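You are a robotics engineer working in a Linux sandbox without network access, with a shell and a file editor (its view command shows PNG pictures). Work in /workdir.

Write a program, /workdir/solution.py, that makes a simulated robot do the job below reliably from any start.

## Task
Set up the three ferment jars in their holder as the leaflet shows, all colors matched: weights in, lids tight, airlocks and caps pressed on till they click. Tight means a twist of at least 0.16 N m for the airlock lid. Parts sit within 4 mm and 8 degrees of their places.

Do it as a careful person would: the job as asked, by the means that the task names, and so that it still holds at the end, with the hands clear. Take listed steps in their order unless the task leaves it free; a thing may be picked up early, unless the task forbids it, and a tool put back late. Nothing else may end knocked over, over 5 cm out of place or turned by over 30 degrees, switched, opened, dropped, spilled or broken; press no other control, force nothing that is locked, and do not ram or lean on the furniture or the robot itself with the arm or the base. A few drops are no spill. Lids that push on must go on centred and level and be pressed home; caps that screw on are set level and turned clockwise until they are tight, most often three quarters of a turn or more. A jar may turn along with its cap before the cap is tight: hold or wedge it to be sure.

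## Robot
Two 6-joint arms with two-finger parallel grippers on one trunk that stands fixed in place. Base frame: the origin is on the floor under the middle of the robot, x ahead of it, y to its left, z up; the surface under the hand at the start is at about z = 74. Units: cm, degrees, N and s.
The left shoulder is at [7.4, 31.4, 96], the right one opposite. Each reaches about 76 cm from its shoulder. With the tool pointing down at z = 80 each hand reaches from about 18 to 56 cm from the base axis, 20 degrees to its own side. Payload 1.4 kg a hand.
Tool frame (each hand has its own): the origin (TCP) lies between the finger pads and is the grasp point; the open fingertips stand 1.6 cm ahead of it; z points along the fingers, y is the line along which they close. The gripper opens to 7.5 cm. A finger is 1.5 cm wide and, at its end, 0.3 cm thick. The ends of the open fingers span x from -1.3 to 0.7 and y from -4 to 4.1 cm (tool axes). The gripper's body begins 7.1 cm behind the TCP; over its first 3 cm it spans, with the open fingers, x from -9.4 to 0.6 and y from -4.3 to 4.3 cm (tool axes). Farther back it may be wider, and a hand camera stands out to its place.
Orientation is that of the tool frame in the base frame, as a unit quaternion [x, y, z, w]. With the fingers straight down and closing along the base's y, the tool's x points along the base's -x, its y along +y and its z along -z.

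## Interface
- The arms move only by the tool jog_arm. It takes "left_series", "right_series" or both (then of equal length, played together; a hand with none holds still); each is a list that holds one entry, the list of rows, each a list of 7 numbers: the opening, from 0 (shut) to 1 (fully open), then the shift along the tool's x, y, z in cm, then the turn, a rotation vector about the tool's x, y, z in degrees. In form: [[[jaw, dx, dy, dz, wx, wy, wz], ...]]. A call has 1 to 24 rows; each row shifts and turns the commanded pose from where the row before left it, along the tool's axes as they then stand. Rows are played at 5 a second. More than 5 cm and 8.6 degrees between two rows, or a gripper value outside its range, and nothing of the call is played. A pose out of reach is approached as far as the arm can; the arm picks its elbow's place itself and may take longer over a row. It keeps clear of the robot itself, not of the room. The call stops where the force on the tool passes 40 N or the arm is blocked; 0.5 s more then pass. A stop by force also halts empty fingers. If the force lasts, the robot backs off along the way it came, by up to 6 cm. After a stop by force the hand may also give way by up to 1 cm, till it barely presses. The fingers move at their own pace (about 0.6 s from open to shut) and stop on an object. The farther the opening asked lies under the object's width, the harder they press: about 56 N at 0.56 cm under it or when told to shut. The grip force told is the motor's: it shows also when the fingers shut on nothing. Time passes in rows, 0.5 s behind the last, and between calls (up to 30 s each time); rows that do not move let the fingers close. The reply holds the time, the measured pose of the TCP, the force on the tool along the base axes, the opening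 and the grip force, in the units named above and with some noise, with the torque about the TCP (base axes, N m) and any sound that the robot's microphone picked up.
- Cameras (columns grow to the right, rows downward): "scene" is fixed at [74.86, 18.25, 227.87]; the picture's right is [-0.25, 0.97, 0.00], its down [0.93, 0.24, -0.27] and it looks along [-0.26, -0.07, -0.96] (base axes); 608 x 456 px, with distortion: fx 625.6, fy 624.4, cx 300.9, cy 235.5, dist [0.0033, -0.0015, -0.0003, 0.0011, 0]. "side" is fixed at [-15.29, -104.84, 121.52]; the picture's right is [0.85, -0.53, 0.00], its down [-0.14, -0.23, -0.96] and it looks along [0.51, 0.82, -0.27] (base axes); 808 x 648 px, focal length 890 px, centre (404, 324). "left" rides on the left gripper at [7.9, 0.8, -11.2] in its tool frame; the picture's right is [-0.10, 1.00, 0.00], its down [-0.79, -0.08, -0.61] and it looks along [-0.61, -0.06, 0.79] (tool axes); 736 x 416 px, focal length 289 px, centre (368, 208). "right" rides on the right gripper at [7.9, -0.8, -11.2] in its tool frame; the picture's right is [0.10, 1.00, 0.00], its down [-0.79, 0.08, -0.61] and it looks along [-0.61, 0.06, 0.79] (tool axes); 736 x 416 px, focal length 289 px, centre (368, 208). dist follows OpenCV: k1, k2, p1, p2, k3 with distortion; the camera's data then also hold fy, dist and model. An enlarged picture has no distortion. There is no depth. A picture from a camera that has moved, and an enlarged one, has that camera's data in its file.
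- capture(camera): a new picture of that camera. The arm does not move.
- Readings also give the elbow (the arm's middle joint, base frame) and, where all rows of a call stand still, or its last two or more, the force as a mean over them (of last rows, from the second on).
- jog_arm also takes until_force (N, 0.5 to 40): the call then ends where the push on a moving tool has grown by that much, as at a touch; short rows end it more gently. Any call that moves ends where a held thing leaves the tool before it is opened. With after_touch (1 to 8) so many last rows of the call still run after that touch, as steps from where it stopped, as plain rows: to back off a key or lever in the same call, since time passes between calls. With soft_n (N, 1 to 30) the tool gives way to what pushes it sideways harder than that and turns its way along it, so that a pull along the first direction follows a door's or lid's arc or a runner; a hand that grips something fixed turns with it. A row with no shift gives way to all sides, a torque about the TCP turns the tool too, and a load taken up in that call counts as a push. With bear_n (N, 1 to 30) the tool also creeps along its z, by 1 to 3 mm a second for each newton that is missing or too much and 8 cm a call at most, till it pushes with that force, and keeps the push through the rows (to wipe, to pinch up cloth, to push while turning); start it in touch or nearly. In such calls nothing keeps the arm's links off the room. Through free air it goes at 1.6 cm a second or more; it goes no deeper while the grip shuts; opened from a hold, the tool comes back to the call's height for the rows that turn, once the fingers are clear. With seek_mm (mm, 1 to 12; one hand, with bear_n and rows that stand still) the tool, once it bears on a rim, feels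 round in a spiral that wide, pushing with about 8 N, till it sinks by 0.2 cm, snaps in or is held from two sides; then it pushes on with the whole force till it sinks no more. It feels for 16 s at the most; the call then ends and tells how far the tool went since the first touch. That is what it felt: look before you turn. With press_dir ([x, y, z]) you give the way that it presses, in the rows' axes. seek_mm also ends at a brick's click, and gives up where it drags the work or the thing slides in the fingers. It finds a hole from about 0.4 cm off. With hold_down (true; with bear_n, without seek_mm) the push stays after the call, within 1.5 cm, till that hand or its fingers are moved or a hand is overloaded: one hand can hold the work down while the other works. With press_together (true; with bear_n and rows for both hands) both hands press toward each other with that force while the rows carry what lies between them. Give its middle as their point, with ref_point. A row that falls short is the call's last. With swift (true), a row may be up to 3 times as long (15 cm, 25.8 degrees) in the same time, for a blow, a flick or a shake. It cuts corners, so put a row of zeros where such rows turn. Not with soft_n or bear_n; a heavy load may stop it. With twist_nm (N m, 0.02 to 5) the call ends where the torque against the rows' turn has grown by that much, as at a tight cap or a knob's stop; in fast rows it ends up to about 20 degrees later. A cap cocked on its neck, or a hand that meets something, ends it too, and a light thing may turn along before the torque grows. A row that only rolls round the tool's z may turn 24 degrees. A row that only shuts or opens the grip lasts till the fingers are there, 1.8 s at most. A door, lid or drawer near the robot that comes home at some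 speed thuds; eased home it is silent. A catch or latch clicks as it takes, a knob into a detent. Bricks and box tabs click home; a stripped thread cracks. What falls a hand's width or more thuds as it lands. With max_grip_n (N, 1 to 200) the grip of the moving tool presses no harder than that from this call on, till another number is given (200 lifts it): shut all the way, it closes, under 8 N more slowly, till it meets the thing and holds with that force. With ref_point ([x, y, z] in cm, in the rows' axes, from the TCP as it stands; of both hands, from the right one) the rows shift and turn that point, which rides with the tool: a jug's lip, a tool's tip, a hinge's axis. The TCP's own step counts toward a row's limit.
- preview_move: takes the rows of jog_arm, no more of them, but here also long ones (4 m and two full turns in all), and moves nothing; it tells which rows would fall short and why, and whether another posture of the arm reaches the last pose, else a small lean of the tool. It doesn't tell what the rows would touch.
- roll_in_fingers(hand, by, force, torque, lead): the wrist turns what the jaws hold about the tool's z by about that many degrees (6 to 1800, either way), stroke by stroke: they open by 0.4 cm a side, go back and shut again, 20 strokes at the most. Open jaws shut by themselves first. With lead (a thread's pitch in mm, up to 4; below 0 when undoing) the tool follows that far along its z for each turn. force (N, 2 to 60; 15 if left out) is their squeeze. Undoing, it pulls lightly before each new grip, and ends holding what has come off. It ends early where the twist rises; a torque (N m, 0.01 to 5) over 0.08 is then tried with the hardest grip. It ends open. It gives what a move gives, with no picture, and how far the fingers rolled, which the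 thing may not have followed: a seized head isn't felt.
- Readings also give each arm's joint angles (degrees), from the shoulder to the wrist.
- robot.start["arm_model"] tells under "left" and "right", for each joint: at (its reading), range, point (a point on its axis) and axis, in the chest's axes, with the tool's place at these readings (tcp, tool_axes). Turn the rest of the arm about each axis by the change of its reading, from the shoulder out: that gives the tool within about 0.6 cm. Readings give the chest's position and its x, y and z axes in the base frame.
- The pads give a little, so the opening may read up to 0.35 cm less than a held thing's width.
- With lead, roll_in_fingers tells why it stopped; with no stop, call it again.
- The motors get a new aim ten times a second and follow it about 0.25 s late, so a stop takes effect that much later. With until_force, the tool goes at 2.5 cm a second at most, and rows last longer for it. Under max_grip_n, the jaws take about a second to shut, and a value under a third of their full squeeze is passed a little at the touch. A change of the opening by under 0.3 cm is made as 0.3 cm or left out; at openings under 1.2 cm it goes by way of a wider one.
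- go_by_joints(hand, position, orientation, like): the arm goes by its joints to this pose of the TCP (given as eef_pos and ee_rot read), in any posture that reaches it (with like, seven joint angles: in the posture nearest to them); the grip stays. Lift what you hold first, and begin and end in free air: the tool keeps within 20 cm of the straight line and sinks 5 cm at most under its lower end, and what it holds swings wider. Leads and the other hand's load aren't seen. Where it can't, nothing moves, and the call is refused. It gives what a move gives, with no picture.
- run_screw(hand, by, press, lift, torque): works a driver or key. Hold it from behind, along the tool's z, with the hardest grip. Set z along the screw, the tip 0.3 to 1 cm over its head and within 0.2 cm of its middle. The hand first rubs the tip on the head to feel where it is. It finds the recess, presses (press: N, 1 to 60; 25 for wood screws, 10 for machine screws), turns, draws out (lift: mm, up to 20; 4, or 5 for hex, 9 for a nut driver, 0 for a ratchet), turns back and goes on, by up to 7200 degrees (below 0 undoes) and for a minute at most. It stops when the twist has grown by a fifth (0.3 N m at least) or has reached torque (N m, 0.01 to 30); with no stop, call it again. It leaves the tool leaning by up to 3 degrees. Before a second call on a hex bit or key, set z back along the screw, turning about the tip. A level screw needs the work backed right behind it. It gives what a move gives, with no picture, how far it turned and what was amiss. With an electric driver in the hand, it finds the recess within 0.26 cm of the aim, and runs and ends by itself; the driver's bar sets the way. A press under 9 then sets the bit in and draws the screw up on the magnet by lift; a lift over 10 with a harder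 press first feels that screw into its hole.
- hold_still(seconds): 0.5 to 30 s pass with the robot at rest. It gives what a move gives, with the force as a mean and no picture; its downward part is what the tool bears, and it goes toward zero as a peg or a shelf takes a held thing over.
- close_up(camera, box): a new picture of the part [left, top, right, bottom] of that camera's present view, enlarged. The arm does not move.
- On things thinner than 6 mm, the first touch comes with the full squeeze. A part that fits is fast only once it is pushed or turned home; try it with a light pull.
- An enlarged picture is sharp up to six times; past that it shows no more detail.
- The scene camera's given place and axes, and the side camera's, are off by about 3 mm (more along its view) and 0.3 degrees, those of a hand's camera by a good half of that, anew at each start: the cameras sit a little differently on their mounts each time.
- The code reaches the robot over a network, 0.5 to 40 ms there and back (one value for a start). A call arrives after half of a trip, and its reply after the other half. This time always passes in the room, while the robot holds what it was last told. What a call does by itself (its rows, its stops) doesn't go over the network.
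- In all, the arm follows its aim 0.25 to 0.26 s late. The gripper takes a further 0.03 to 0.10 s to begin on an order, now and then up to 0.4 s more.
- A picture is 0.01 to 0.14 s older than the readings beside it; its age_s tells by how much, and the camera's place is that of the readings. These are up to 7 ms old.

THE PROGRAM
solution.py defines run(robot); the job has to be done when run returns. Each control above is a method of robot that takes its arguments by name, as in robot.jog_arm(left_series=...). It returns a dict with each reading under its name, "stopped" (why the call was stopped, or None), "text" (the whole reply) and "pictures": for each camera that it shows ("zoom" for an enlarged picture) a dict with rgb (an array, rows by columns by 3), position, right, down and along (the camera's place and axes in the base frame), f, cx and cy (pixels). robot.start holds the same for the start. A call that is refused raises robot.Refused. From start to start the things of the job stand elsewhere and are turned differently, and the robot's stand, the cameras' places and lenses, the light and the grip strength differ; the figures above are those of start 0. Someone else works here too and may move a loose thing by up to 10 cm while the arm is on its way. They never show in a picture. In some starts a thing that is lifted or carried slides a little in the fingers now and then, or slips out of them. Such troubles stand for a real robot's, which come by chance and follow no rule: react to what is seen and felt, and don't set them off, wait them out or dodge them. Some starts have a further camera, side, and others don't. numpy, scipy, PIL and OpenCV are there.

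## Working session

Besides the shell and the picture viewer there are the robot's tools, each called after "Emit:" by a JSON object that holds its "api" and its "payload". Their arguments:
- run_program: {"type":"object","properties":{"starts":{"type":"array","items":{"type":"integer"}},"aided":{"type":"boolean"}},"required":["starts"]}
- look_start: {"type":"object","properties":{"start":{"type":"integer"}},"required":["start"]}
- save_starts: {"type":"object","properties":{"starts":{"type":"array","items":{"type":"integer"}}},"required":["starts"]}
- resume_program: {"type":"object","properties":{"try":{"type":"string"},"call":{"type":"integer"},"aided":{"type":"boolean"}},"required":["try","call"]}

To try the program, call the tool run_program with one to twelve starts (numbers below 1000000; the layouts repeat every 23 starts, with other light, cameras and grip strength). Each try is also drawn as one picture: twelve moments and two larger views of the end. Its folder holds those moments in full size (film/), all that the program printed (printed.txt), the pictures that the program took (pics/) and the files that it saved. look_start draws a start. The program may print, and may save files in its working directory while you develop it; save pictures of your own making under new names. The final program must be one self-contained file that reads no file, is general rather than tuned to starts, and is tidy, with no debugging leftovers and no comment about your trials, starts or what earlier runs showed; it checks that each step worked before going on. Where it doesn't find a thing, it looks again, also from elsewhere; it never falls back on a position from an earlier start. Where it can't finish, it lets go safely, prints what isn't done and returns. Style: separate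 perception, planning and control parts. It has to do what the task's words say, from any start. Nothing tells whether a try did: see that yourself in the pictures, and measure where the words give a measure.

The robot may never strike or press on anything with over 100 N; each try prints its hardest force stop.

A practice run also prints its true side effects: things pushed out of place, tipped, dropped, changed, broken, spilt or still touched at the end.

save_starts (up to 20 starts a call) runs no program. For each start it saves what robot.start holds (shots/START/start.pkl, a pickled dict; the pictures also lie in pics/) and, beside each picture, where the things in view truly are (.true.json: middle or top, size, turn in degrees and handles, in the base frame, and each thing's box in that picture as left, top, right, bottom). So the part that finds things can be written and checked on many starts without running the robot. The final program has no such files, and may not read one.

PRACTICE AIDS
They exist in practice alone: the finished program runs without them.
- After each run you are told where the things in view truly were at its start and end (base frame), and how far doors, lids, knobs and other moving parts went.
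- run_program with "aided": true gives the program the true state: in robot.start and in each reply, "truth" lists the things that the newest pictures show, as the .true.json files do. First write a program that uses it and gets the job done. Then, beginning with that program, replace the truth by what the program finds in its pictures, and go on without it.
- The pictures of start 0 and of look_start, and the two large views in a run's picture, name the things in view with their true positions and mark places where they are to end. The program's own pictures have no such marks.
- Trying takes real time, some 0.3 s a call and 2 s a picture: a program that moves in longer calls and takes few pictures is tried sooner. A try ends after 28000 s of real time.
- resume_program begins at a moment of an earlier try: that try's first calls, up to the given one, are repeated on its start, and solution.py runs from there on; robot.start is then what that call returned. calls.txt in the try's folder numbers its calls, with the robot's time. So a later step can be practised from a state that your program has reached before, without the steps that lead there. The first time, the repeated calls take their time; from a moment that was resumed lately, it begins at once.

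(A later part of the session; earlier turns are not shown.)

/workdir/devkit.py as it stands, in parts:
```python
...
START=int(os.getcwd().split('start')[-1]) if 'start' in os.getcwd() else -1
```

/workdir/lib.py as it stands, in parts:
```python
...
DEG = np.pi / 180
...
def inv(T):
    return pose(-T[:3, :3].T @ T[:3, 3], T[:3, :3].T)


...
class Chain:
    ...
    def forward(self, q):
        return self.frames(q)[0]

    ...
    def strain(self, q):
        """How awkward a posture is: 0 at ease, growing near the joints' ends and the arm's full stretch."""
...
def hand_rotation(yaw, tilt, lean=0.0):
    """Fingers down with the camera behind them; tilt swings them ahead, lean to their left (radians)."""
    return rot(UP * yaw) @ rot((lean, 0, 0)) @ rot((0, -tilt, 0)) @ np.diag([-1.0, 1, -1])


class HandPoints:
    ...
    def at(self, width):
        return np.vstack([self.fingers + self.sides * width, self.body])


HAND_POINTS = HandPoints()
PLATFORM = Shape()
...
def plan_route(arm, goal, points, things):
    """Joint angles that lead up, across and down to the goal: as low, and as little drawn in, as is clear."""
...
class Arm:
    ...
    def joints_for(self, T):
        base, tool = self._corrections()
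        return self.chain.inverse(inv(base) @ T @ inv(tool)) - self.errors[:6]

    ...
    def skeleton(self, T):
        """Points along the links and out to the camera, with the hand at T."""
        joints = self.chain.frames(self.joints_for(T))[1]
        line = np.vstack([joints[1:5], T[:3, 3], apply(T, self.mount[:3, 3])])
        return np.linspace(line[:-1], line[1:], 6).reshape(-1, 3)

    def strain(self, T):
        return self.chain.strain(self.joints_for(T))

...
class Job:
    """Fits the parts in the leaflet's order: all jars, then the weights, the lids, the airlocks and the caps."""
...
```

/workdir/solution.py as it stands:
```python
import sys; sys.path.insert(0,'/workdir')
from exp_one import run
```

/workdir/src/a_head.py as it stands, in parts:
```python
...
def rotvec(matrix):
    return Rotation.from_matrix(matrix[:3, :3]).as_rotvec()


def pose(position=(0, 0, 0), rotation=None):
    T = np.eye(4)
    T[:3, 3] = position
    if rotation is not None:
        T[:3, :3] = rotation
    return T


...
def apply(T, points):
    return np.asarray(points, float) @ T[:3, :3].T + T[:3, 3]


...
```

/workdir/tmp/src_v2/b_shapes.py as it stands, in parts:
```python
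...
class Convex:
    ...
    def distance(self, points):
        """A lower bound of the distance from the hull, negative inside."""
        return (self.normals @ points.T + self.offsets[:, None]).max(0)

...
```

```bash
cd /workdir; sed -n '/^def lid_shape/,/^def gripper_shape/p' src/b_shapes.py; grep -h "confirm.* cap" runs/021_start1*/dev.txt | awk '{print $8,$9,$10,$11,$12,$13,$14,$15,$16,$17,$18,$19}' | head -70 | sed -E 's/ +/ /g' | cut -c1-80 | awk 'NR%3==1'
```

```text
def lid_shape(r=2.92, h=1.64, g=1.1, top=2.6, ch=0.15):
    shape = Shape()
    shape.loft([(0, r), (h - ch, r), (h, r - ch)], paint='own')
    shape.loft([(h, g), (top, g)], crease=0.15, paint='black')
    return shape


def cap_shape(r=1.95, h=1.33, ch=0.15, cw=0.15):
    shape = Shape()
    shape.loft([(0, r), (h - ch, r), (h, r - cw)], paint='own')
    return shape


def weight_shape(r=2.1, h=1.2, ch=0.2, lc=0.2, k=0.7, top=2.9, kc=0.2):
    shape = Shape()
    shape.loft([(0, r - lc), (lc, r), (h - ch, r), (h, r - ch)], paint='own')
    shape.loft([(h, k), (top - kc, k), (top, k - kc)], paint='own')
    return shape


def airlock_shape(tip=0.3, taper=0.3, stem=0.5, sl=1.38, sh=0.9, cone=2.1, base=3.6, r=1.62, rt=1.6, top=7.03):
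    shape = Shape()
    shape.loft([(base, rt), (top, rt)], 0.6, (0, 0.3), paint='clear')
    shape.loft([(0, tip), (taper, stem), (sl, stem)], crease=0.2, paint='own')
    shape.loft([(sl, sh), (cone, r), (base, r)], crease=(0.3, 0.5, 1), paint='own')
    return shape


def jar_shape(half=2.93, corner=1.18, b0=4.08, b1=6.1, c0=0.54, c1=7.5, ch=2.66, cc=1.09, sh=8.42, neck=2.6, n0=8.8, inner=2.41, top=10.8, gh=2.92, g0=0.1):
    shape = Shape()
    shape.loft([(b0, half, corner), (b1, half, corner)], 1.5, 1.5, paint='own')
    shape.loft([(c0, ch, cc), (c1, ch, cc)], 0.8, 0.5)
    shape.paints.append((np.vstack([outline(z, ch, cc, 16) for z in (b0, c1)]), 'own'))
    shape.loft([(g0, gh, corner), (sh, gh, corner)], 0.4, (0.2, 0.1), opaque=False)
    shape.loft([(n0, neck), (top - 0.1, neck)], 0.7, (0.2, 0.3), opaque=False)
    shape.hulls.pop()
    for k in range(8):
        angles = (k + np.array([0, 0.5, 1])) * np.pi / 4
        shape.solid([r * level(a) + z * UP for r in (inner + 0.1, neck) for a in angles for z in (sh, top)], False)
    shape.curve(outline(top, inner), 0.2)
    return shape


def tray_shape(half_x, half_y, stands=()):
    shape = Shape()
    shape.curve(rectangle(TRAY_HEIGHT, half_x, half_y, 1.0))
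    shape.curve(rectangle(0, half_x, half_y, 1.0), 0.3)
    shape.solid(np.vstack([rectangle(z, half_x, half_y, 1.0) for z in (0, TRAY_HEIGHT)]), False)
    shape.solid(np.vstack([rectangle(z, half_x, half_y, 1.0) for z in (0, TRAY_HEIGHT / 2)]))
    for x, y in stands:
        shape.curve(rectangle(2.4, 1.3, 1.3, 0.01) + (x, y, 0), 0.5)
        shape.curve(outline(2.4, 0.55) + (x, y, 0))
        shape.solid(box((x - 1.3, y - 1.3, TRAY_HEIGHT), (x + 1.3, y + 1.3, 2.4)))
        shape.paints.append((shape.hulls[-1].points, 'wood'))
    return shape


def leaflet_shape():
    """The leaflet on its easel. Its foot runs along y, and it leans back towards x."""
    shape = Shape()
    shape.solid([(x, y, z) for x, z in ((0, 0), (15, 26), (20, 0)) for y in (-21, 21)])
    shape.curve([(0, -21, 0.1), (0, 21, 0.1), (15, 21, 26), (15, -21, 26)])
    shape.paints.append((box((0, -21, 0), (1, 21, 1)) @ [[14, 0, 24.3], [0, 1, 0], [0, 0, 0]] + (0.9, 0, 1.6), 'print'))
    return shape


@functools.lru_cache(64)
def gripper_shape(width):
score 0.55 len 22 surp 1.2 [-0.01 -0.01 0.44] [-0.1 -0.4 0.
-0.01 0.44] lean 0.2 TRUE [0. 0. 0.25] tilt 0/0 
score 0.42 len 20 surp 0.5 [-0.06 -0.07 0.17] [-0.2 1.6 0.
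score 0.35 len 21 surp 0.2 [-0.1 -0.08 0.18] [-0.3 1.1 -0.
score 0.31 len 20 surp 0.2 [ 0.01 -0.04 0.14] [1.9 1.5
0.01 -0.02 0.43] lean 0.2 TRUE [0. 0. 0.25] tilt 0/0 
score 0.53 len 28 surp 0.4 [0.01 0. 0.24] [0.3 0. 0.
score 0.42 len 28 surp 0.2 [ 0.04 -0.03 0.24] [-1.2 -0.2
0.02 -0.03 0.44] lean 0.5 TRUE [0. 0. 0.25] tilt 0/0 
score 0.35 len 29 surp 1.6 [-0. 0.08 0.1 ] [-4.8 -0.9
score 0.34 len 28 surp 0.9 [ 0.01 -0.02 0.17] [-2.6 2.2
score 0.36 len 21 surp 2.3 [ 0.37 0.04 -0.13] [-0.1 -0.5
score 0.61 len 20 surp 1.1 [ 0.01 -0. 0.42] [-0. 0.3
0.01 -0. 0.42] lean 0.4 TRUE [0. 0. 0.25] tilt 0/0 
score 0.68 len 24 surp 0.3 [-0. -0.04 0.22] [ 0. 0.2
0. 0.19] lean 0.6 TRUE [0. 0. 0.25] tilt 0/0 
score 0.49 len 29 surp 0.4 [ 0.01 -0.01 0.25] [ 0.2
-0.02 0.43] lean 0.4 TRUE [0. 0. 0.25] tilt 0/0 
score 0.49 len 29 surp 0.4 [-0.03 0. 0.26] [0.1 0.2 0.
-0.03 0.43] lean 0.1 TRUE [0. 0. 0.25] tilt 0/0 
score 0.46 len 27 surp 0.4 [ 0. -0. 0.25] [ 0.2
0.02 0.45] lean 0.4 TRUE [0. 0. 0.25] tilt 0/0 
score 0.50 len 24 surp 0.4 [0. 0.02 0.25] [0.6 0. 0.
0.03 0.39] lean 2.1 TRUE [0. 0. 0.25] tilt 0/0 
```

```bash
cd /workdir; for s in 100 102 103 104 105 107 108 109; do echo == $s; ./L 021_start$s 0 9999 | sed -n '/CHECKPOINT.*cap/,/not yet home/p' | grep -v "look " | head -24; done
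```

```text
== 100
== 102
[208 325s] CHECKPOINT green cap
[208 325s] HOLD green cap right h1.0 t10 at [39.71 -25. 74.9]
[215 340s] shut green cap w 3.79 grip 31.2 est-true [0.61 0. -0.07] tilt 0/0
[221 352s] post_spotter left
[223 352s] line_up est [0.1 0.07 3.18] lean 2.2 TRUE [0.1 0.1 3.15] tilt 1/0
[228 356s] line_up est [0.03 -0.08 1.51] lean 1.1 TRUE [0. -0.1 1.35] tilt 2/0
[233 361s] lower h=0.31 lateral [0.01 -0.03] F [2.3 1.1 2.6]
[235 361s] line_up est [0.15 -0.05 0.39] lean 2.7 TRUE [0. 0. 0.45] tilt 4/0
[237 367s] ODD jog_arm {'heard': 'snap'}
[237 367s] push 13 clicks 1 F [-0.1 -0.2 1.8] w 3.77 at [41.68 -9.52 93.09]
[241 370s] post_spotter left
[243 370s] confirm green cap est [0.01 -0.02 0.43] lean 0.2 TRUE [0. 0. 0.25] tilt 0/0
[243 370s] PRINT green cap: the green cap is not yet home
== 103
[227 349s] CHECKPOINT purple cap
[227 349s] HOLD purple cap right h1.0 t50 at [45.37 -25.95 74.81]
[237 368s] PRINT purple cap: the fingers closed to 0.0 cm on the purple cap
[240 372s] HOLD purple cap right h1.0 t45 at [46.09 -25.75 74.8]
[250 384s] PRINT purple cap: the fingers closed to 0.1 cm on the purple cap
[253 388s] HOLD purple cap right h1.0 t55 at [46.69 -26.05 74.81]
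[263 397s] shut purple cap w 3.75 grip 35.0 est-true [0.18 -0.74 -0.17] tilt 0/0
[269 409s] post_spotter left
[271 409s] line_up est [-0.57 0.34 1.88] lean 2.8 TRUE [-0.8 0.4 1.75] tilt 2/0
[277 414s] line_up est [-0.08 -0.23 1.49] lean 0.7 TRUE [-0.2 -0.1 1.35] tilt 1/0
[287 421s] line_up est [0.1 0.03 1.79] lean 1.9 TRUE [0. 0.2 1.65] tilt 2/0
[294 426s] line_up est [-0.06 -0.12 1.56] lean 0.8 TRUE [-0.2 0.1 1.45] tilt 1/0
[301 432s] lower h=0.95 lateral [0.42 0.01] F [-1.6 -2.4 3.7]
[303 432s] line_up est [0.1 -0.16 1.14] lean 1.8 TRUE [0. 0.1 1.05] tilt 3/1
[310 438s] line_up est [0.34 0.07 1.31] lean 0.9 TRUE [0.3 0.4 1.15] tilt 1/0
[315 441s] line_up est [-0.27 0.07 1.36] lean 0.9 TRUE [-0.3 0.3 1.15] tilt 1/0
[321 446s] line_up est [0.02 -0.07 1.2] lean 0.4 TRUE [0. 0.2 1.05] tilt 0/0
[327 452s] lower h=0.34 lateral [0.54 0.05] F [-0.9 0.5 2.6]
[329 452s] line_up est [0.2 -0.14 0.53] lean 1.5 TRUE [0.1 0.1 0.35] tilt 0/2
[331 457s] ODD jog_arm {'heard': 'snap'}
[331 457s] push 13 clicks 2 F [-4.5 -4.8 0.1] w 3.75 at [45.94 14.13 92.94]
[335 461s] post_spotter left
[337 461s] confirm purple cap est [0.02 -0.03 0.44] lean 0.5 TRUE [0. 0. 0.25] tilt 0/0
[337 461s] PRINT purple cap: the purple cap is not yet home
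== 104
[194 289s] CHECKPOINT orange cap
[194 289s] HOLD orange cap left h1.0 t45 at [46.13 -9.4 74.83]
[202 304s] shut orange cap w 3.78 grip 32.7 est-true [0.24 0.22 -0.08] tilt 0/0
[208 314s] post_spotter right
[210 314s] line_up est [0.36 0.4 2.88] lean 2.0 TRUE [0.3 0.5 2.75] tilt 0/0
[216 318s] line_up est [-0.18 -0.13 1.44] lean 1.9 TRUE [-0.2 -0.2 1.25] tilt 2/0
[223 323s] line_up est [-0.02 0.03 1.5] lean 0.5 TRUE [-0.1 0.1 1.35] tilt 1/0
[227 328s] lower h=0.18 lateral [0.23 -0.15] F [-4.1 2.8 3.5]
[229 328s] line_up est [0.13 0.03 0.52] lean 0.8 TRUE [0. 0. 0.35] tilt 2/1
[231 333s] ODD jog_arm {'heard': 'snap'}
[231 333s] push 13 clicks 1 F [-4.6 2.7 2.1] w 3.78 at [57.18 2.2 93.12]
[235 337s] post_spotter right
[237 337s] confirm orange cap est [0.01 -0. 0.42] lean 0.3 TRUE [0. 0. 0.25] tilt 0/0
[237 337s] PRINT orange cap: the orange cap is not yet home
== 105
[176 277s] CHECKPOINT green cap
[176 277s] HOLD green cap right h1.0 t20 at [41.66 -22.95 74.79]
[185 295s] shut green cap w 3.75 grip 31.8 est-true [0.18 0.38 -0.17] tilt 0/0
[191 306s] post_spotter left
[193 306s] line_up est [0.02 0.07 2.97] lean 0.1 TRUE [0.1 0.1 2.75] tilt 1/0
[200 311s] line_up est [-0.04 -0.02 1.4] lean 0.6 TRUE [0. 0. 1.15] tilt 1/0
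[204 316s] lower h=0.22 lateral [0.03 0.06] F [-2.5 -2. 3.]
[206 316s] line_up est [0.01 0.07 0.49] lean 3.8 TRUE [0. 0. 0.35] tilt 1/0
[208 322s] push 13 clicks 1 F [3. 2.2 3.6] w 3.72 at [41.63 -0.07 93.44]
[209 325s] ODD jog_arm {'heard': 'snap'}
[209 325s] push 19 clicks 2 F [-2.3 -1.2 0.6] w 3.72 at [41.59 -0.07 93.32]
[213 329s] post_spotter left
[215 329s] confirm green cap est [0.02 -0.01 0.44] lean 0.3 TRUE [0. 0. 0.25] tilt 0/0
[215 329s] PRINT green cap: the green cap is not yet home
== 107
[201 321s] CHECKPOINT orange cap
[201 321s] HOLD orange cap left h1.0 t35 at [41.11 -7.54 74.9]
[211 340s] shut orange cap w 3.78 grip 31.3 est-true [0.15 -0.36 -0.05] tilt 0/0
[217 352s] post_spotter right
[219 352s] line_up est [0.32 0.18 2.75] lean 1.6 TRUE [0.3 0.3 2.65] tilt 0/0
[225 357s] line_up est [0.03 0.05 1.68] lean 0.5 TRUE [0. 0.1 1.55] tilt 2/0
[231 363s] lower h=0.25 lateral [0.23 -0.07] F [-4.3 0.7 3.2]
[233 363s] line_up est [0.04 -0.03 0.53] lean 1.4 TRUE [0.1 0. 0.35] tilt 3/1
[235 370s] ODD jog_arm {'heard': 'snap'}
[235 370s] push 13 clicks 2 F [-0.4 -0.2 3.3] w 3.74 at [56.94 18.78 93.29]
[239 373s] post_spotter right
[241 373s] confirm orange cap est [0.01 -0.02 0.41] lean 0.6 TRUE [0. 0. 0.25] tilt 0/0
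[241 373s] PRINT orange cap: the orange cap is not yet home
== 108
[224 312s] CHECKPOINT green cap
[224 312s] HOLD green cap left h1.0 t30 at [57.71 -2.89 74.75]
[232 330s] shut green cap w 3.77 grip 31.5 est-true [-0.17 0.15 0.] tilt 21/22
[238 341s] post_spotter right
[240 341s] line_up est [-0.14 0.41 2.76] lean 2.5 TRUE [-0.1 0.4 2.65] tilt 1/0
[246 346s] line_up est [0.03 0.01 1.56] lean 0.4 TRUE [0. 0. 1.45] tilt 2/0
[251 351s] lower h=0.12 lateral [0.1 -0.03] F [-0.4 0.2 4.2]
[253 351s] line_up est [0.06 0.03 0.5] lean 1.1 TRUE [0.1 0. 0.45] tilt 1/1
[255 356s] ODD jog_arm {'heard': 'snap'}
[255 356s] push 13 clicks 2 F [-2.2 1.3 1.8] w 3.77 at [55.98 15.76 93.33]
[259 360s] post_spotter right
[261 360s] confirm green cap est [0. -0.01 0.42] lean 0.9 TRUE [0. 0. 0.25] tilt 0/0
[261 360s] PRINT green cap: the green cap is not yet home
== 109
[186 268s] CHECKPOINT purple cap
[186 268s] HOLD purple cap right h1.0 t30 at [39.42 -27.74 74.77]
[194 284s] shut purple cap w 3.77 grip 31.6 est-true [-0.18 -0.3 -0.05] tilt 1/0
[200 296s] post_spotter left
[202 296s] line_up est [-0.37 -0.35 2.88] lean 3.6 TRUE [-0.4 -0.3 2.75] tilt 1/0
[208 300s] line_up est [-0.03 0.06 1.44] lean 0.5 TRUE [0. 0. 1.25] tilt 3/0
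[213 305s] lower h=0.24 lateral [-0.03 0.09] F [0. 2.1 4.1]
[215 305s] line_up est [0.01 0.06 0.56] lean 1.2 TRUE [0. 0. 0.45] tilt 4/0
[217 310s] ODD jog_arm {'heard': 'snap'}
[217 310s] push 13 clicks 2 F [2. 2.4 4.1] w 3.74 at [40.7 7.13 93.]
[221 314s] post_spotter left
[223 314s] confirm purple cap est [0.01 0.05 0.43] lean 0.5 TRUE [0. 0. 0.25] tilt 0/0
[223 314s] PRINT purple cap: the purple cap is not yet home
```

```bash
cd /workdir; ./L 021_start103 0 9999 'look |twist|shut .*lid|line_up' | sed -n '/CHECKPOINT.*airlock/,$p' | head -100
```

```text
[137 215s] CHECKPOINT purple airlock
[137 215s] HOLD purple airlock right h5.6 t-45 at [64.99 -21.27 76.32]
[147 234s] shut purple airlock w 2.98 grip 32.5 est-true [-0.76 -0.6 0.14] tilt 90/90
[150 242s] ODD jog_arm {'stopped': 'stopped in row 24 (right hand): the held thing left the tool; the comm', 'heard': 'thud'}
[150 242s] PRINT purple airlock: stopped in row 24 (right hand): the held thing left the tool; the commanded pose is now the measured one
[162 266s] post_spotter right
[164 266s] confirm purple airlock est [-0.05 -0.46 -0.9] lean 3.3 TRUE [25.4 -26.6 -13.22] tilt 90/0
[164 266s] SURVEY missing ['purple airlock']
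[183 297s] HOLD purple airlock right h4.4 t45 at [61.97 -25.91 75.09]
[192 312s] shut purple airlock w 3.12 grip 31.0 est-true [-0.36 -0.62 0.21] tilt 5/3
[198 324s] post_spotter left
[216 337s] lower h=-0.25 lateral [0.15 0.07] F [3.5 3.1 4.8]
[220 342s] push 13 clicks 0 F [-0.6 -0.7 2.6] w 3.10 at [45.53 13.66 90.7]
[221 345s] ODD jog_arm {'heard': 'snap'}
[221 345s] push 19 clicks 1 F [-1.2 -0.7 1.] w 3.10 at [45.6 13.65 90.61]
[225 349s] post_spotter left
[227 349s] confirm purple airlock est [-0.01 0. -0.2] lean 0.2 TRUE [0. 0. -0.02] tilt 0/0
[227 349s] CHECKPOINT purple cap
[227 349s] HOLD purple cap right h1.0 t50 at [45.37 -25.95 74.81]
[237 368s] PRINT purple cap: the fingers closed to 0.0 cm on the purple cap
[240 372s] HOLD purple cap right h1.0 t45 at [46.09 -25.75 74.8]
[250 384s] PRINT purple cap: the fingers closed to 0.1 cm on the purple cap
[253 388s] HOLD purple cap right h1.0 t55 at [46.69 -26.05 74.81]
[263 397s] shut purple cap w 3.75 grip 35.0 est-true [0.18 -0.74 -0.17] tilt 0/0
[269 409s] post_spotter left
[301 432s] lower h=0.95 lateral [0.42 0.01] F [-1.6 -2.4 3.7]
[327 452s] lower h=0.34 lateral [0.54 0.05] F [-0.9 0.5 2.6]
[331 457s] ODD jog_arm {'heard': 'snap'}
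[331 457s] push 13 clicks 2 F [-4.5 -4.8 0.1] w 3.75 at [45.94 14.13 92.94]
[335 461s] post_spotter left
[337 461s] confirm purple cap est [0.02 -0.03 0.44] lean 0.5 TRUE [0. 0. 0.25] tilt 0/0
[337 461s] PRINT purple cap: the purple cap is not yet home
[337 461s] HOLD purple cap left h1.0 t15 at [45.92 14.22 91.4]
[349 480s] shut purple cap w 3.80 grip 35.1 est-true [-0.18 -0.39 -0.19] tilt 0/0
[351 484s] push 13 clicks 0 F [-2.5 0.7 2.3] w 3.77 at [45.86 14.39 93.12]
[352 487s] push 19 clicks 0 F [-1.5 1.5 3.2] w 3.77 at [45.87 14.37 93.12]
[353 490s] push 25 clicks 0 F [-3.4 2.1 1.8] w 3.77 at [45.92 14.39 93.11]
[354 493s] ODD jog_arm {'stopped': 'stopped in row 10 (left hand): the arm was blocked; the commanded pose'}
[360 502s] post_spotter right
[362 502s] confirm purple cap est [0.14 -0.09 0.15] lean 2.6 TRUE [0. 0. 0.25] tilt 0/0
[362 502s] PRINT purple cap: the purple cap is not yet home
[362 502s] HOLD purple cap left h1.0 t20 at [45.93 14.28 91.4]
[373 518s] shut purple cap w 3.80 grip 33.9 est-true [-0.18 -0.41 -0.15] tilt 0/0
[375 522s] push 13 clicks 0 F [0.4 -1. 4.8] w 3.77 at [45.51 14.17 93.]
[376 525s] push 19 clicks 0 F [-3. 1.6 2.6] w 3.77 at [45.45 14.21 92.98]
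[377 528s] push 25 clicks 0 F [-1.1 0.6 6.1] w 3.77 at [45.46 14.21 92.96]
[378 530s] ODD jog_arm {'stopped': 'stopped in row 8 (left hand): the arm was blocked; the commanded pose '}
[384 540s] post_spotter right
[386 540s] confirm purple cap est [-0. 0.08 0.3] lean 4.8 TRUE [0. 0. 0.25] tilt 0/0
[386 540s] PRINT purple cap: the purple cap is not yet home
[386 540s] HOLD purple cap left h1.0 t25 at [46. 14.19 91.4]
[397 556s] shut purple cap w 3.80 grip 33.8 est-true [-0.15 -0.36 -0.12] tilt 0/0
[399 560s] push 13 clicks 0 F [2.2 -0.9 7.6] w 3.77 at [45.76 14.23 93.34]
[400 564s] push 19 clicks 0 F [1.7 0.1 5.8] w 3.77 at [45.76 14.23 93.34]
[401 567s] push 25 clicks 0 F [-1.7 -1. 3.8] w 3.77 at [45.77 14.24 93.32]
[402 569s] ODD jog_arm {'stopped': 'stopped in row 8 (left hand): the arm was blocked; the commanded pose '}
[408 578s] post_spotter right
[410 578s] confirm purple cap est [0. 0.04 0.33] lean 3.8 TRUE [0. 0. 0.25] tilt 0/0
[410 578s] PRINT purple cap: the purple cap is not yet home
[410 578s] HOLD purple cap left h1.0 t30 at [45.95 14.24 91.4]
[418 593s] shut purple cap w 3.80 grip 34.1 est-true [-0.13 -0.44 -0.1] tilt 0/0
[420 597s] push 13 clicks 0 F [-3.3 1.4 3.1] w 3.77 at [45.75 14.18 93.2]
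[421 600s] push 19 clicks 0 F [-1.7 1.6 5.4] w 3.77 at [45.75 14.23 93.2]
[422 604s] push 25 clicks 0 F [-2.7 1. 4.3] w 3.77 at [45.77 14.26 93.19]
[423 606s] ODD jog_arm {'stopped': 'stopped in row 9 (left hand): the arm was blocked; the commanded pose '}
[429 615s] post_spotter right
[431 615s] confirm purple cap est [0.63 0.01 -0.08] lean 1.8 TRUE [0. 0. 0.25] tilt 0/0
[431 615s] PRINT purple cap: the purple cap is 0.6 cm beside its seat, -0.1 above it and leans by 2 degrees
[431 615s] HOLD purple cap left h1.0 t35 at [46.62 14.14 91.09]
[438 630s] shut purple cap w 3.80 grip 34.9 est-true [-0.1 -0.4 -0.15] tilt 0/0
[442 633s] PRINT purple cap: the holder has moved
[443 635s] SURVEY missing ['orange airlock']
[447 635s] PRINT Giving up the purple cap could not be fitted
[448 639s] SETDOWN [34. 25. 74.]
[449 643s] ODD jog_arm {'stopped': 'stopped in row 16 (left hand): the force on the tool passed its limit '}
[453 650s] PRINT Not done: green jar, orange jar, weight, weight, weight, green lid, orange lid, green airlock, orange airlock, green cap, purple cap, orange cap.
```

```bash
cd /workdir; ./L 021_start100 0 9999 'look |twist|shut .*lid|line_up' | sed -n '/CHECKPOINT.*airlock/,$p' | head -50; grep -h "ODD" runs/021_start100/dev.txt | head -3;  ./L 021_start102 0 9999 'look |twist|shut .*lid|line_up' | tail -32;  ./L 021_start105 0 9999 'look |twist|shut .*lid|line_up' | tail -32
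```

```text
[146 247s] CHECKPOINT purple airlock
[146 247s] HOLD purple airlock right h5.6 t120 at [52.63 -34.11 76.3]
[154 264s] shut purple airlock w 3.09 grip 33.2 est-true [-0.73 -0.3 0.18] tilt 89/90
[156 266s] SETDOWN [30.76 -13.04 75.61]
[161 273s] lower h=-0.13 lateral [-0.14 -0.1] F [-0.3 -0.3 4.]
[165 277s] HOLD purple airlock right h5.6 t60 at [29.94 -13.64 75.55]
[172 286s] PRINT purple airlock: the right arm was held up
[178 293s] HOLD purple airlock right h4.4 t60 at [30.01 -13.6 75.6]
[183 298s] ODD jog_arm {'stopped': 'stopped in row 1 (right hand): the arm was blocked (arm near the robot'}
[183 298s] PRINT purple airlock: stopped in row 1 (right hand): the arm was blocked (arm near the robot's body); the commanded pose is now the measured one
[187 301s] HOLD purple airlock right h5.6 t52 at [30.01 -13.6 75.62]
[189 304s] PRINT purple airlock: the right arm was held up
[195 310s] HOLD purple airlock right h5.6 t68 at [30.01 -13.6 75.62]
[197 313s] PRINT purple airlock: the right arm was held up
[203 319s] HOLD purple airlock right h4.4 t52 at [30.01 -13.6 75.62]
[205 323s] PRINT purple airlock: the right arm was held up
[209 327s] HOLD purple airlock right h4.4 t68 at [30.01 -13.6 75.62]
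[213 330s] ODD jog_arm {'stopped': 'stopped in row 1 (right hand): the arm was blocked (arm near the robot'}
[213 330s] PRINT purple airlock: stopped in row 1 (right hand): the arm was blocked (arm near the robot's body); the commanded pose is now the measured one
[219 337s] HOLD purple airlock right h3.1 t52 at [30.01 -13.66 75.64]
[221 340s] PRINT purple airlock: the right arm was held up
[225 344s] PRINT Giving up the purple airlock could not be fitted
[227 350s] PRINT Not done: green jar, orange jar, weight, weight, weight, green lid, orange lid, green airlock, purple airlock, orange airlock, green cap, purple cap, orange cap.
[131 227s] ODD jog_arm {'stopped': 'stopped in row 14 (left hand): the torque grew by the amount asked; th'}
[138 237s] ODD jog_arm {'stopped': 'stopped in row 3 (left hand): the torque grew by the amount asked; the'}
[183 298s] ODD jog_arm {'stopped': 'stopped in row 1 (right hand): the arm was blocked (arm near the robot'}
 ~^^^^^^^^^^^^^
 File "/workdir/lib.py", line 2055, in take_hold
 self.make_room_for(arm)
 ~~~~~~~~~~~~~~~~~~^^^^^
 File "/workdir/lib.py", line 2034, in make_room_for
 self.park(self.other(arm))
 ~~~~~~~~~^^^^^^^^^^^^^^^^^
 File "/workdir/lib.py", line 2023, in park
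 self.go(arm, goal)
 ~~~~~~~^^^^^^^^^^^
 File "/workdir/lib.py", line 2018, in go
 arm.travel(route)
 ~~~~~~~~~~^^^^^^^
 File "/workdir/lib.py", line 1910, in travel
 self.follow(np.array([np.interp(at, along, joint) for joint in path.T]).T)
 ~~~~~~~~~~~^^^^^^^^^^^^^^^^^^^^^^^^^^^^^^^^^^^^^^^^^^^^^^^^^^^^^^^^^^^^^^^
 File "/workdir/lib.py", line 1891, in follow
 self.play([self.q])
 ~~~~~~~~~^^^^^^^^^^
 File "/workdir/lib.py", line 1869, in play
 self.read(self.robot.jog_arm(**{f'{self.name}_series': [rows[first:first + 24]]}, **options))
 ~~~~~~~~~~~~~~~~~~^^^^^^^^^^^^^^^^^^^^^^^^^^^^^^^^^^^^^^^^^^^^^^^^^^^^^^^^^^^^^^^^
 File "/workdir/devkit.py", line 16, in call
 r=f(**k); G['calls']+=1; G['clock']=r.get('clock',G['clock']); G['reply']=r
 ~~~~~~~~~~~~^^
Refused: row 8 steps farther than a row can; nothing moved

[312 504s] PRINT Not done: purple jar, orange jar, weight, weight, weight, purple lid, orange lid, purple airlock, orange airlock, green cap, purple cap, orange cap.
 log(show(self,*a,**k)); return f(self,*a,**k)
 ~^^^^^^^^^^^^^
 File "/workdir/lib.py", line 2055, in take_hold
 self.make_room_for(arm)
 ~~~~~~~~~~~~~~~~~~^^^^^
 File "/workdir/lib.py", line 2034, in make_room_for
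 self.park(self.other(arm))
 ~~~~~~~~~^^^^^^^^^^^^^^^^^
 File "/workdir/lib.py", line 2023, in park
 self.go(arm, goal)
 ~~~~~~~^^^^^^^^^^^
 File "/workdir/lib.py", line 2018, in go
 arm.travel(route)
 ~~~~~~~~~~^^^^^^^
 File "/workdir/lib.py", line 1910, in travel
 self.follow(np.array([np.interp(at, along, joint) for joint in path.T]).T)
 ~~~~~~~~~~~^^^^^^^^^^^^^^^^^^^^^^^^^^^^^^^^^^^^^^^^^^^^^^^^^^^^^^^^^^^^^^^
 File "/workdir/lib.py", line 1891, in follow
 self.play([self.q])
 ~~~~~~~~~^^^^^^^^^^
 File "/workdir/lib.py", line 1869, in play
 self.read(self.robot.jog_arm(**{f'{self.name}_series': [rows[first:first + 24]]}, **options))
 ~~~~~~~~~~~~~~~~~~^^^^^^^^^^^^^^^^^^^^^^^^^^^^^^^^^^^^^^^^^^^^^^^^^^^^^^^^^^^^^^^^
 File "/workdir/devkit.py", line 16, in call
 r=f(**k); G['calls']+=1; G['clock']=r.get('clock',G['clock']); G['reply']=r
 ~~~~~~~~~~~~^^
Refused: row 9 steps farther than a row can; nothing moved
```

```bash
cd /workdir; ls runs/021_start102 runs/021_start102/film; tail -n 8 runs/021_start102/calls.txt | cut -c1-400; ./L 021_start102 0 9999 'look |twist|shut .*lid|line_up' | grep -B12 Traceback; ./L 021_start105 0 9999 'look |twist|shut .*lid|line_up' | grep -B12 Traceback; grep -n "joints allow\|head pan" runs/021_start102/dev.txt | head -3
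```

```text
runs/021_start102:
calls.txt
ck_149.pkl
ck_19.pkl
ck_208.pkl
ck_66.pkl
dev.txt
film
film.png
looks.pkl
pics
printed.txt
solution.py

runs/021_start102/film:
00_0s.png
01_26s.png
02_64s.png
03_86s.png
04_110s.png
05_140s.png
06_170s.png
07_217s.png
08_284s.png
09_352s.png
10_412s.png
11_504s.png
305 488.2 s jog_arm
306 488.2 s capture
307 488.7 s close_up
308 488.9 s close_up
309 492.6 s jog_arm
310 493.7 s jog_arm
311 499.1 s jog_arm
312 504.4 s jog_arm
[286 449s] confirm green cap est [0.01 0. 0.44] lean 0.3 TRUE [0. 0. 0.25] tilt 0/0
[286 449s] PRINT green cap: the green cap is not yet home
[286 449s] HOLD green cap right h1.0 t25 at [42.07 -9.76 91.4]
[294 464s] shut green cap w 3.77 grip 31.3 est-true [0.67 0. -0.12] tilt 0/0
[296 468s] push 13 clicks 1 F [-2.1 -0.8 0.4] w 3.74 at [41.98 -9.92 93.04]
[297 471s] push 19 clicks 1 F [-0.6 -0.3 2.6] w 3.74 at [41.96 -9.82 93.04]
[298 474s] push 25 clicks 1 F [-2.5 -2. 0.8] w 3.74 at [41.91 -9.78 93.02]
[299 477s] push 31 clicks 1 F [-3.6 -1.5 0.6] w 3.74 at [41.94 -9.73 93.02]
[306 488s] post_spotter left
[308 488s] confirm green cap est [0.04 -0.02 0.44] lean 1.1 TRUE [0. 0. 0.25] tilt 0/0
[308 488s] PRINT green cap: the green cap is not yet home
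[308 488s] HOLD green cap right h1.0 t30 at [42.2 -9.8 91.4]
[310 494s] Traceback (most recent call last):
[283 441s] HOLD green cap right h1.0 t0 at [41.67 -0.24 91.4]
[292 459s] shut green cap w 3.75 grip 30.4 est-true [0.24 0.24 -0.2] tilt 0/0
[294 464s] push 13 clicks 2 F [-4. -2.2 2.7] w 3.72 at [41.59 -0.24 93.07]
[295 467s] push 19 clicks 2 F [1.9 1.6 5.8] w 3.72 at [41.64 -0.16 93.09]
[296 470s] push 25 clicks 2 F [-1.3 0.3 4.8] w 3.72 at [41.58 -0.12 93.06]
[297 472s] ODD jog_arm {'stopped': 'stopped in row 7 (right hand): the arm was blocked; the commanded pose'}
[309 492s] post_spotter left
[311 492s] confirm green cap est [-0.03 0. 0.46] lean 0.2 TRUE [0. 0. 0.25] tilt 0/0
[311 492s] PRINT green cap: the green cap is not yet home
[311 492s] HOLD green cap right h1.0 t10 at [41.72 -0.02 91.4]
[313 496s] PRINT green cap: the left arm was held up
[317 499s] HOLD green cap left h1.0 t35 at [41.72 -0.02 91.4]
[318 500s] Traceback (most recent call last):
```

View /workdir/start0/pics/000_side.png

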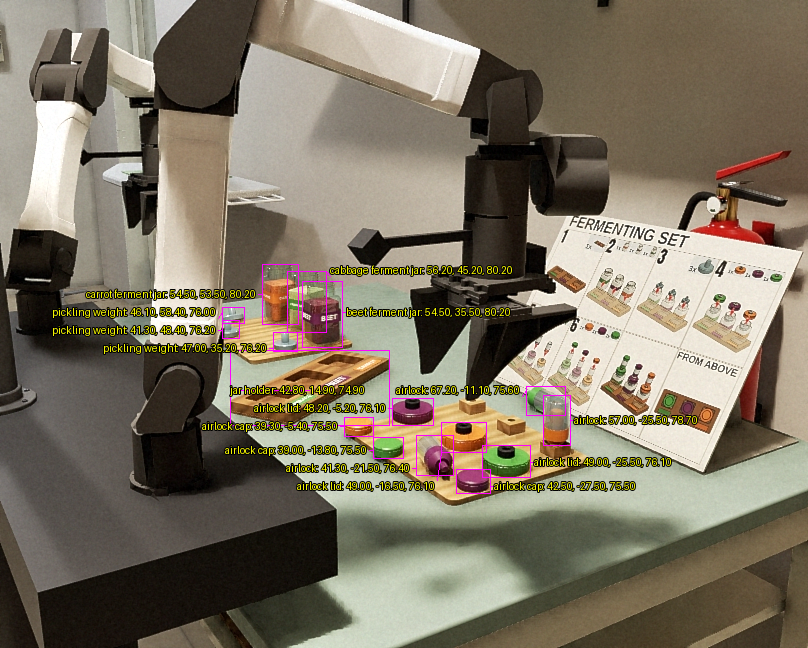

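```bash
cd /workdir; ls runs/021_start100/film runs/021_start105/film; ls runs/021_start100/pics | tail -20;  ls runs/021_start102/pics | tail -6; ls runs/021_start105/pics | tail -6; cat runs/021_start102/pics/$(ls runs/021_start102/pics | grep json | tail -1)
```

```text
runs/021_start100/film:
00_0s.png
01_18s.png
02_58s.png
03_79s.png
04_105s.png
05_127s.png
06_142s.png
07_172s.png
08_214s.png
09_255s.png
10_301s.png
11_350s.png

runs/021_start105/film:
00_0s.png
01_27s.png
02_67s.png
03_86s.png
04_113s.png
05_141s.png
06_178s.png
07_228s.png
08_290s.png
09_339s.png
10_419s.png
11_501s.png
176_zoom.json
176_zoom.png
185_right.json
185_right.png
186_zoom.json
186_zoom.png
192_zoom.json
192_zoom.png
194_right.json
194_right.png
195_zoom.json
195_zoom.png
208_right.json
208_right.png
209_zoom.json
209_zoom.png
241_right.json
241_right.png
242_zoom.json
242_zoom.png
346_left.json
346_left.png
347_zoom.json
347_zoom.png
348_zoom.json
348_zoom.png
349_left.json
349_left.png
350_zoom.json
350_zoom.png
352_zoom.json
352_zoom.png
{"position": [12.27, -4.11, 103.37], "right": [0.2716, 0.961, 0.0525], "down": [0.1704, -0.1017, 0.9801], "along": [0.9472, -0.2574, -0.1913], "f": 1717.3, "cx": 240.2, "cy": 588.3, "age_s": 0.023}
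```

View /workdir/runs/021_start100/film.png

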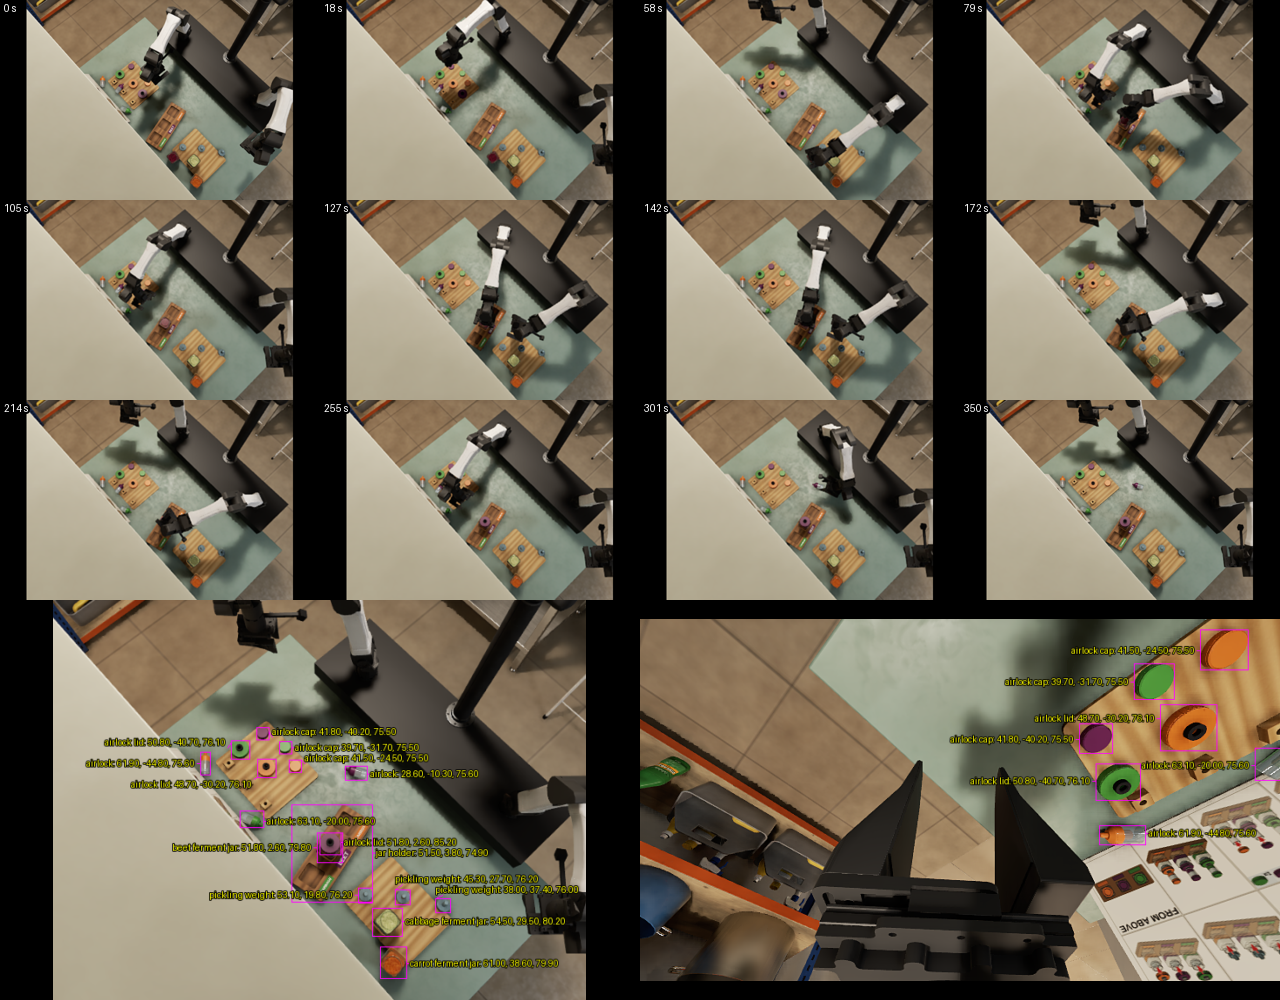

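```bash
cd /workdir; sed -n '/^def gripper_shape/,/^class /p' src/b_shapes.py | head -40; cat > exp_body.py <<'EOF'
from devkit import *
def run(robot):
    job=Job(robot); rng=np.random.default_rng(START); out=[]
    print(job.arms[0].chain.points, job.arms[0].chain.tool)
    n=0
    while n<220:
        arm=job.arms[rng.integers(2)]; s=np.sign(arm.chain.points[0][1])
        p=np.array([rng.uniform(15,42),s*rng.uniform(-15,45),rng.choice([rng.uniform(75,80),rng.uniform(80,108)])])
        T=pose(p,hand_rotation(rng.uniform(-120,120)*DEG,rng.uniform(0,75)*DEG))
        q=arm.joints_for(T)
        if not arm.chain.strain(q)<3: continue
        pts=apply(T,HAND_POINTS.at(5)); 
        d=min(PLATFORM.hulls[0].distance(pts).min(), np.linalg.norm(np.vstack([pts,arm.skeleton(T)])[:,:2],axis=1).min()-3)
        if not -1<d<9: continue
        route=plan_route(arm,T,HAND_POINTS.at(5),[])
        if route is None: continue
        route=route[np.unique(np.linspace(0,len(route)-1,24).round().astype(int))]
        before=arm.chain.forward(arm.motors); rows=[]
        for after in arm.chain.forward(route):
            st=inv(before)@after; rows.append([5/7.5,*st[:3,3].tolist(),*(rotvec(st)/DEG).tolist()]); before=after
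        try: r=robot.preview_move(**{arm.name+'_series':[rows]})
        except robot.Refused as e: print('refused',e); continue
        n+=1
        out.append((arm.name,route,{k:v for k,v in r.items() if k!='pictures'}))
        if n<6: print(T[:3,3],d,r['text'])
    pickle.dump((job,out),open('body.pkl','wb'))
EOF
echo "from exp_body import run" > solution.py
```

```text
def gripper_shape(width):
    """The hand in its tool frame, with the fingers that far apart."""
    shape = Shape()
    tip = [(0.7, 1.6, 0, 0.25), (-0.9, 1.6, 0, 0.25), (0.7, -2.0, 0.1, 0.9), (-4.5, -2.0, 0.1, 0.9)]
    root = tip[2:] + [(-9.6, -4.4, 0.2, 1.6), (-9.6, -5.6, 0.2, 2.3), (0.7, -5.6, 0.2, 2.4), (0.7, -7.1, 0.2, 2.4)]
    for side in (-1, 1):
        for piece in (tip, root):
            shape.solid([(x, side * (width / 2 + y), z) for x, z, *faces in piece for y in faces])
    shape.solid(box((-9.4, -4.3, -9.5), (0.7, 4.3, -6.4)))
    shape.solid(box((-9.0, -2.9, -20.0), (-1.5, 2.9, -9.5)))
    return shape


def surface_points(hull, spacing):
    """Points all over a convex hull, about spacing apart."""
    points = []
    for a, b, c in hull.points[ConvexHull(hull.points).simplices]:
        n = int(max(np.linalg.norm(b - a), np.linalg.norm(c - a), np.linalg.norm(c - b)) / spacing * 2) + 1
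        i, j = np.triu_indices(n + 1)
        points.append(a + np.outer(i, b - a) / n + np.outer(n - j, c - a) / n)
    points = np.vstack(points)
    points = points[np.argsort(-np.linalg.norm(points - hull.centre, axis=1))]
    return points[np.unique(np.round(points / spacing) @ (1, 1e3, 1e6), return_index=True)[1]]
```

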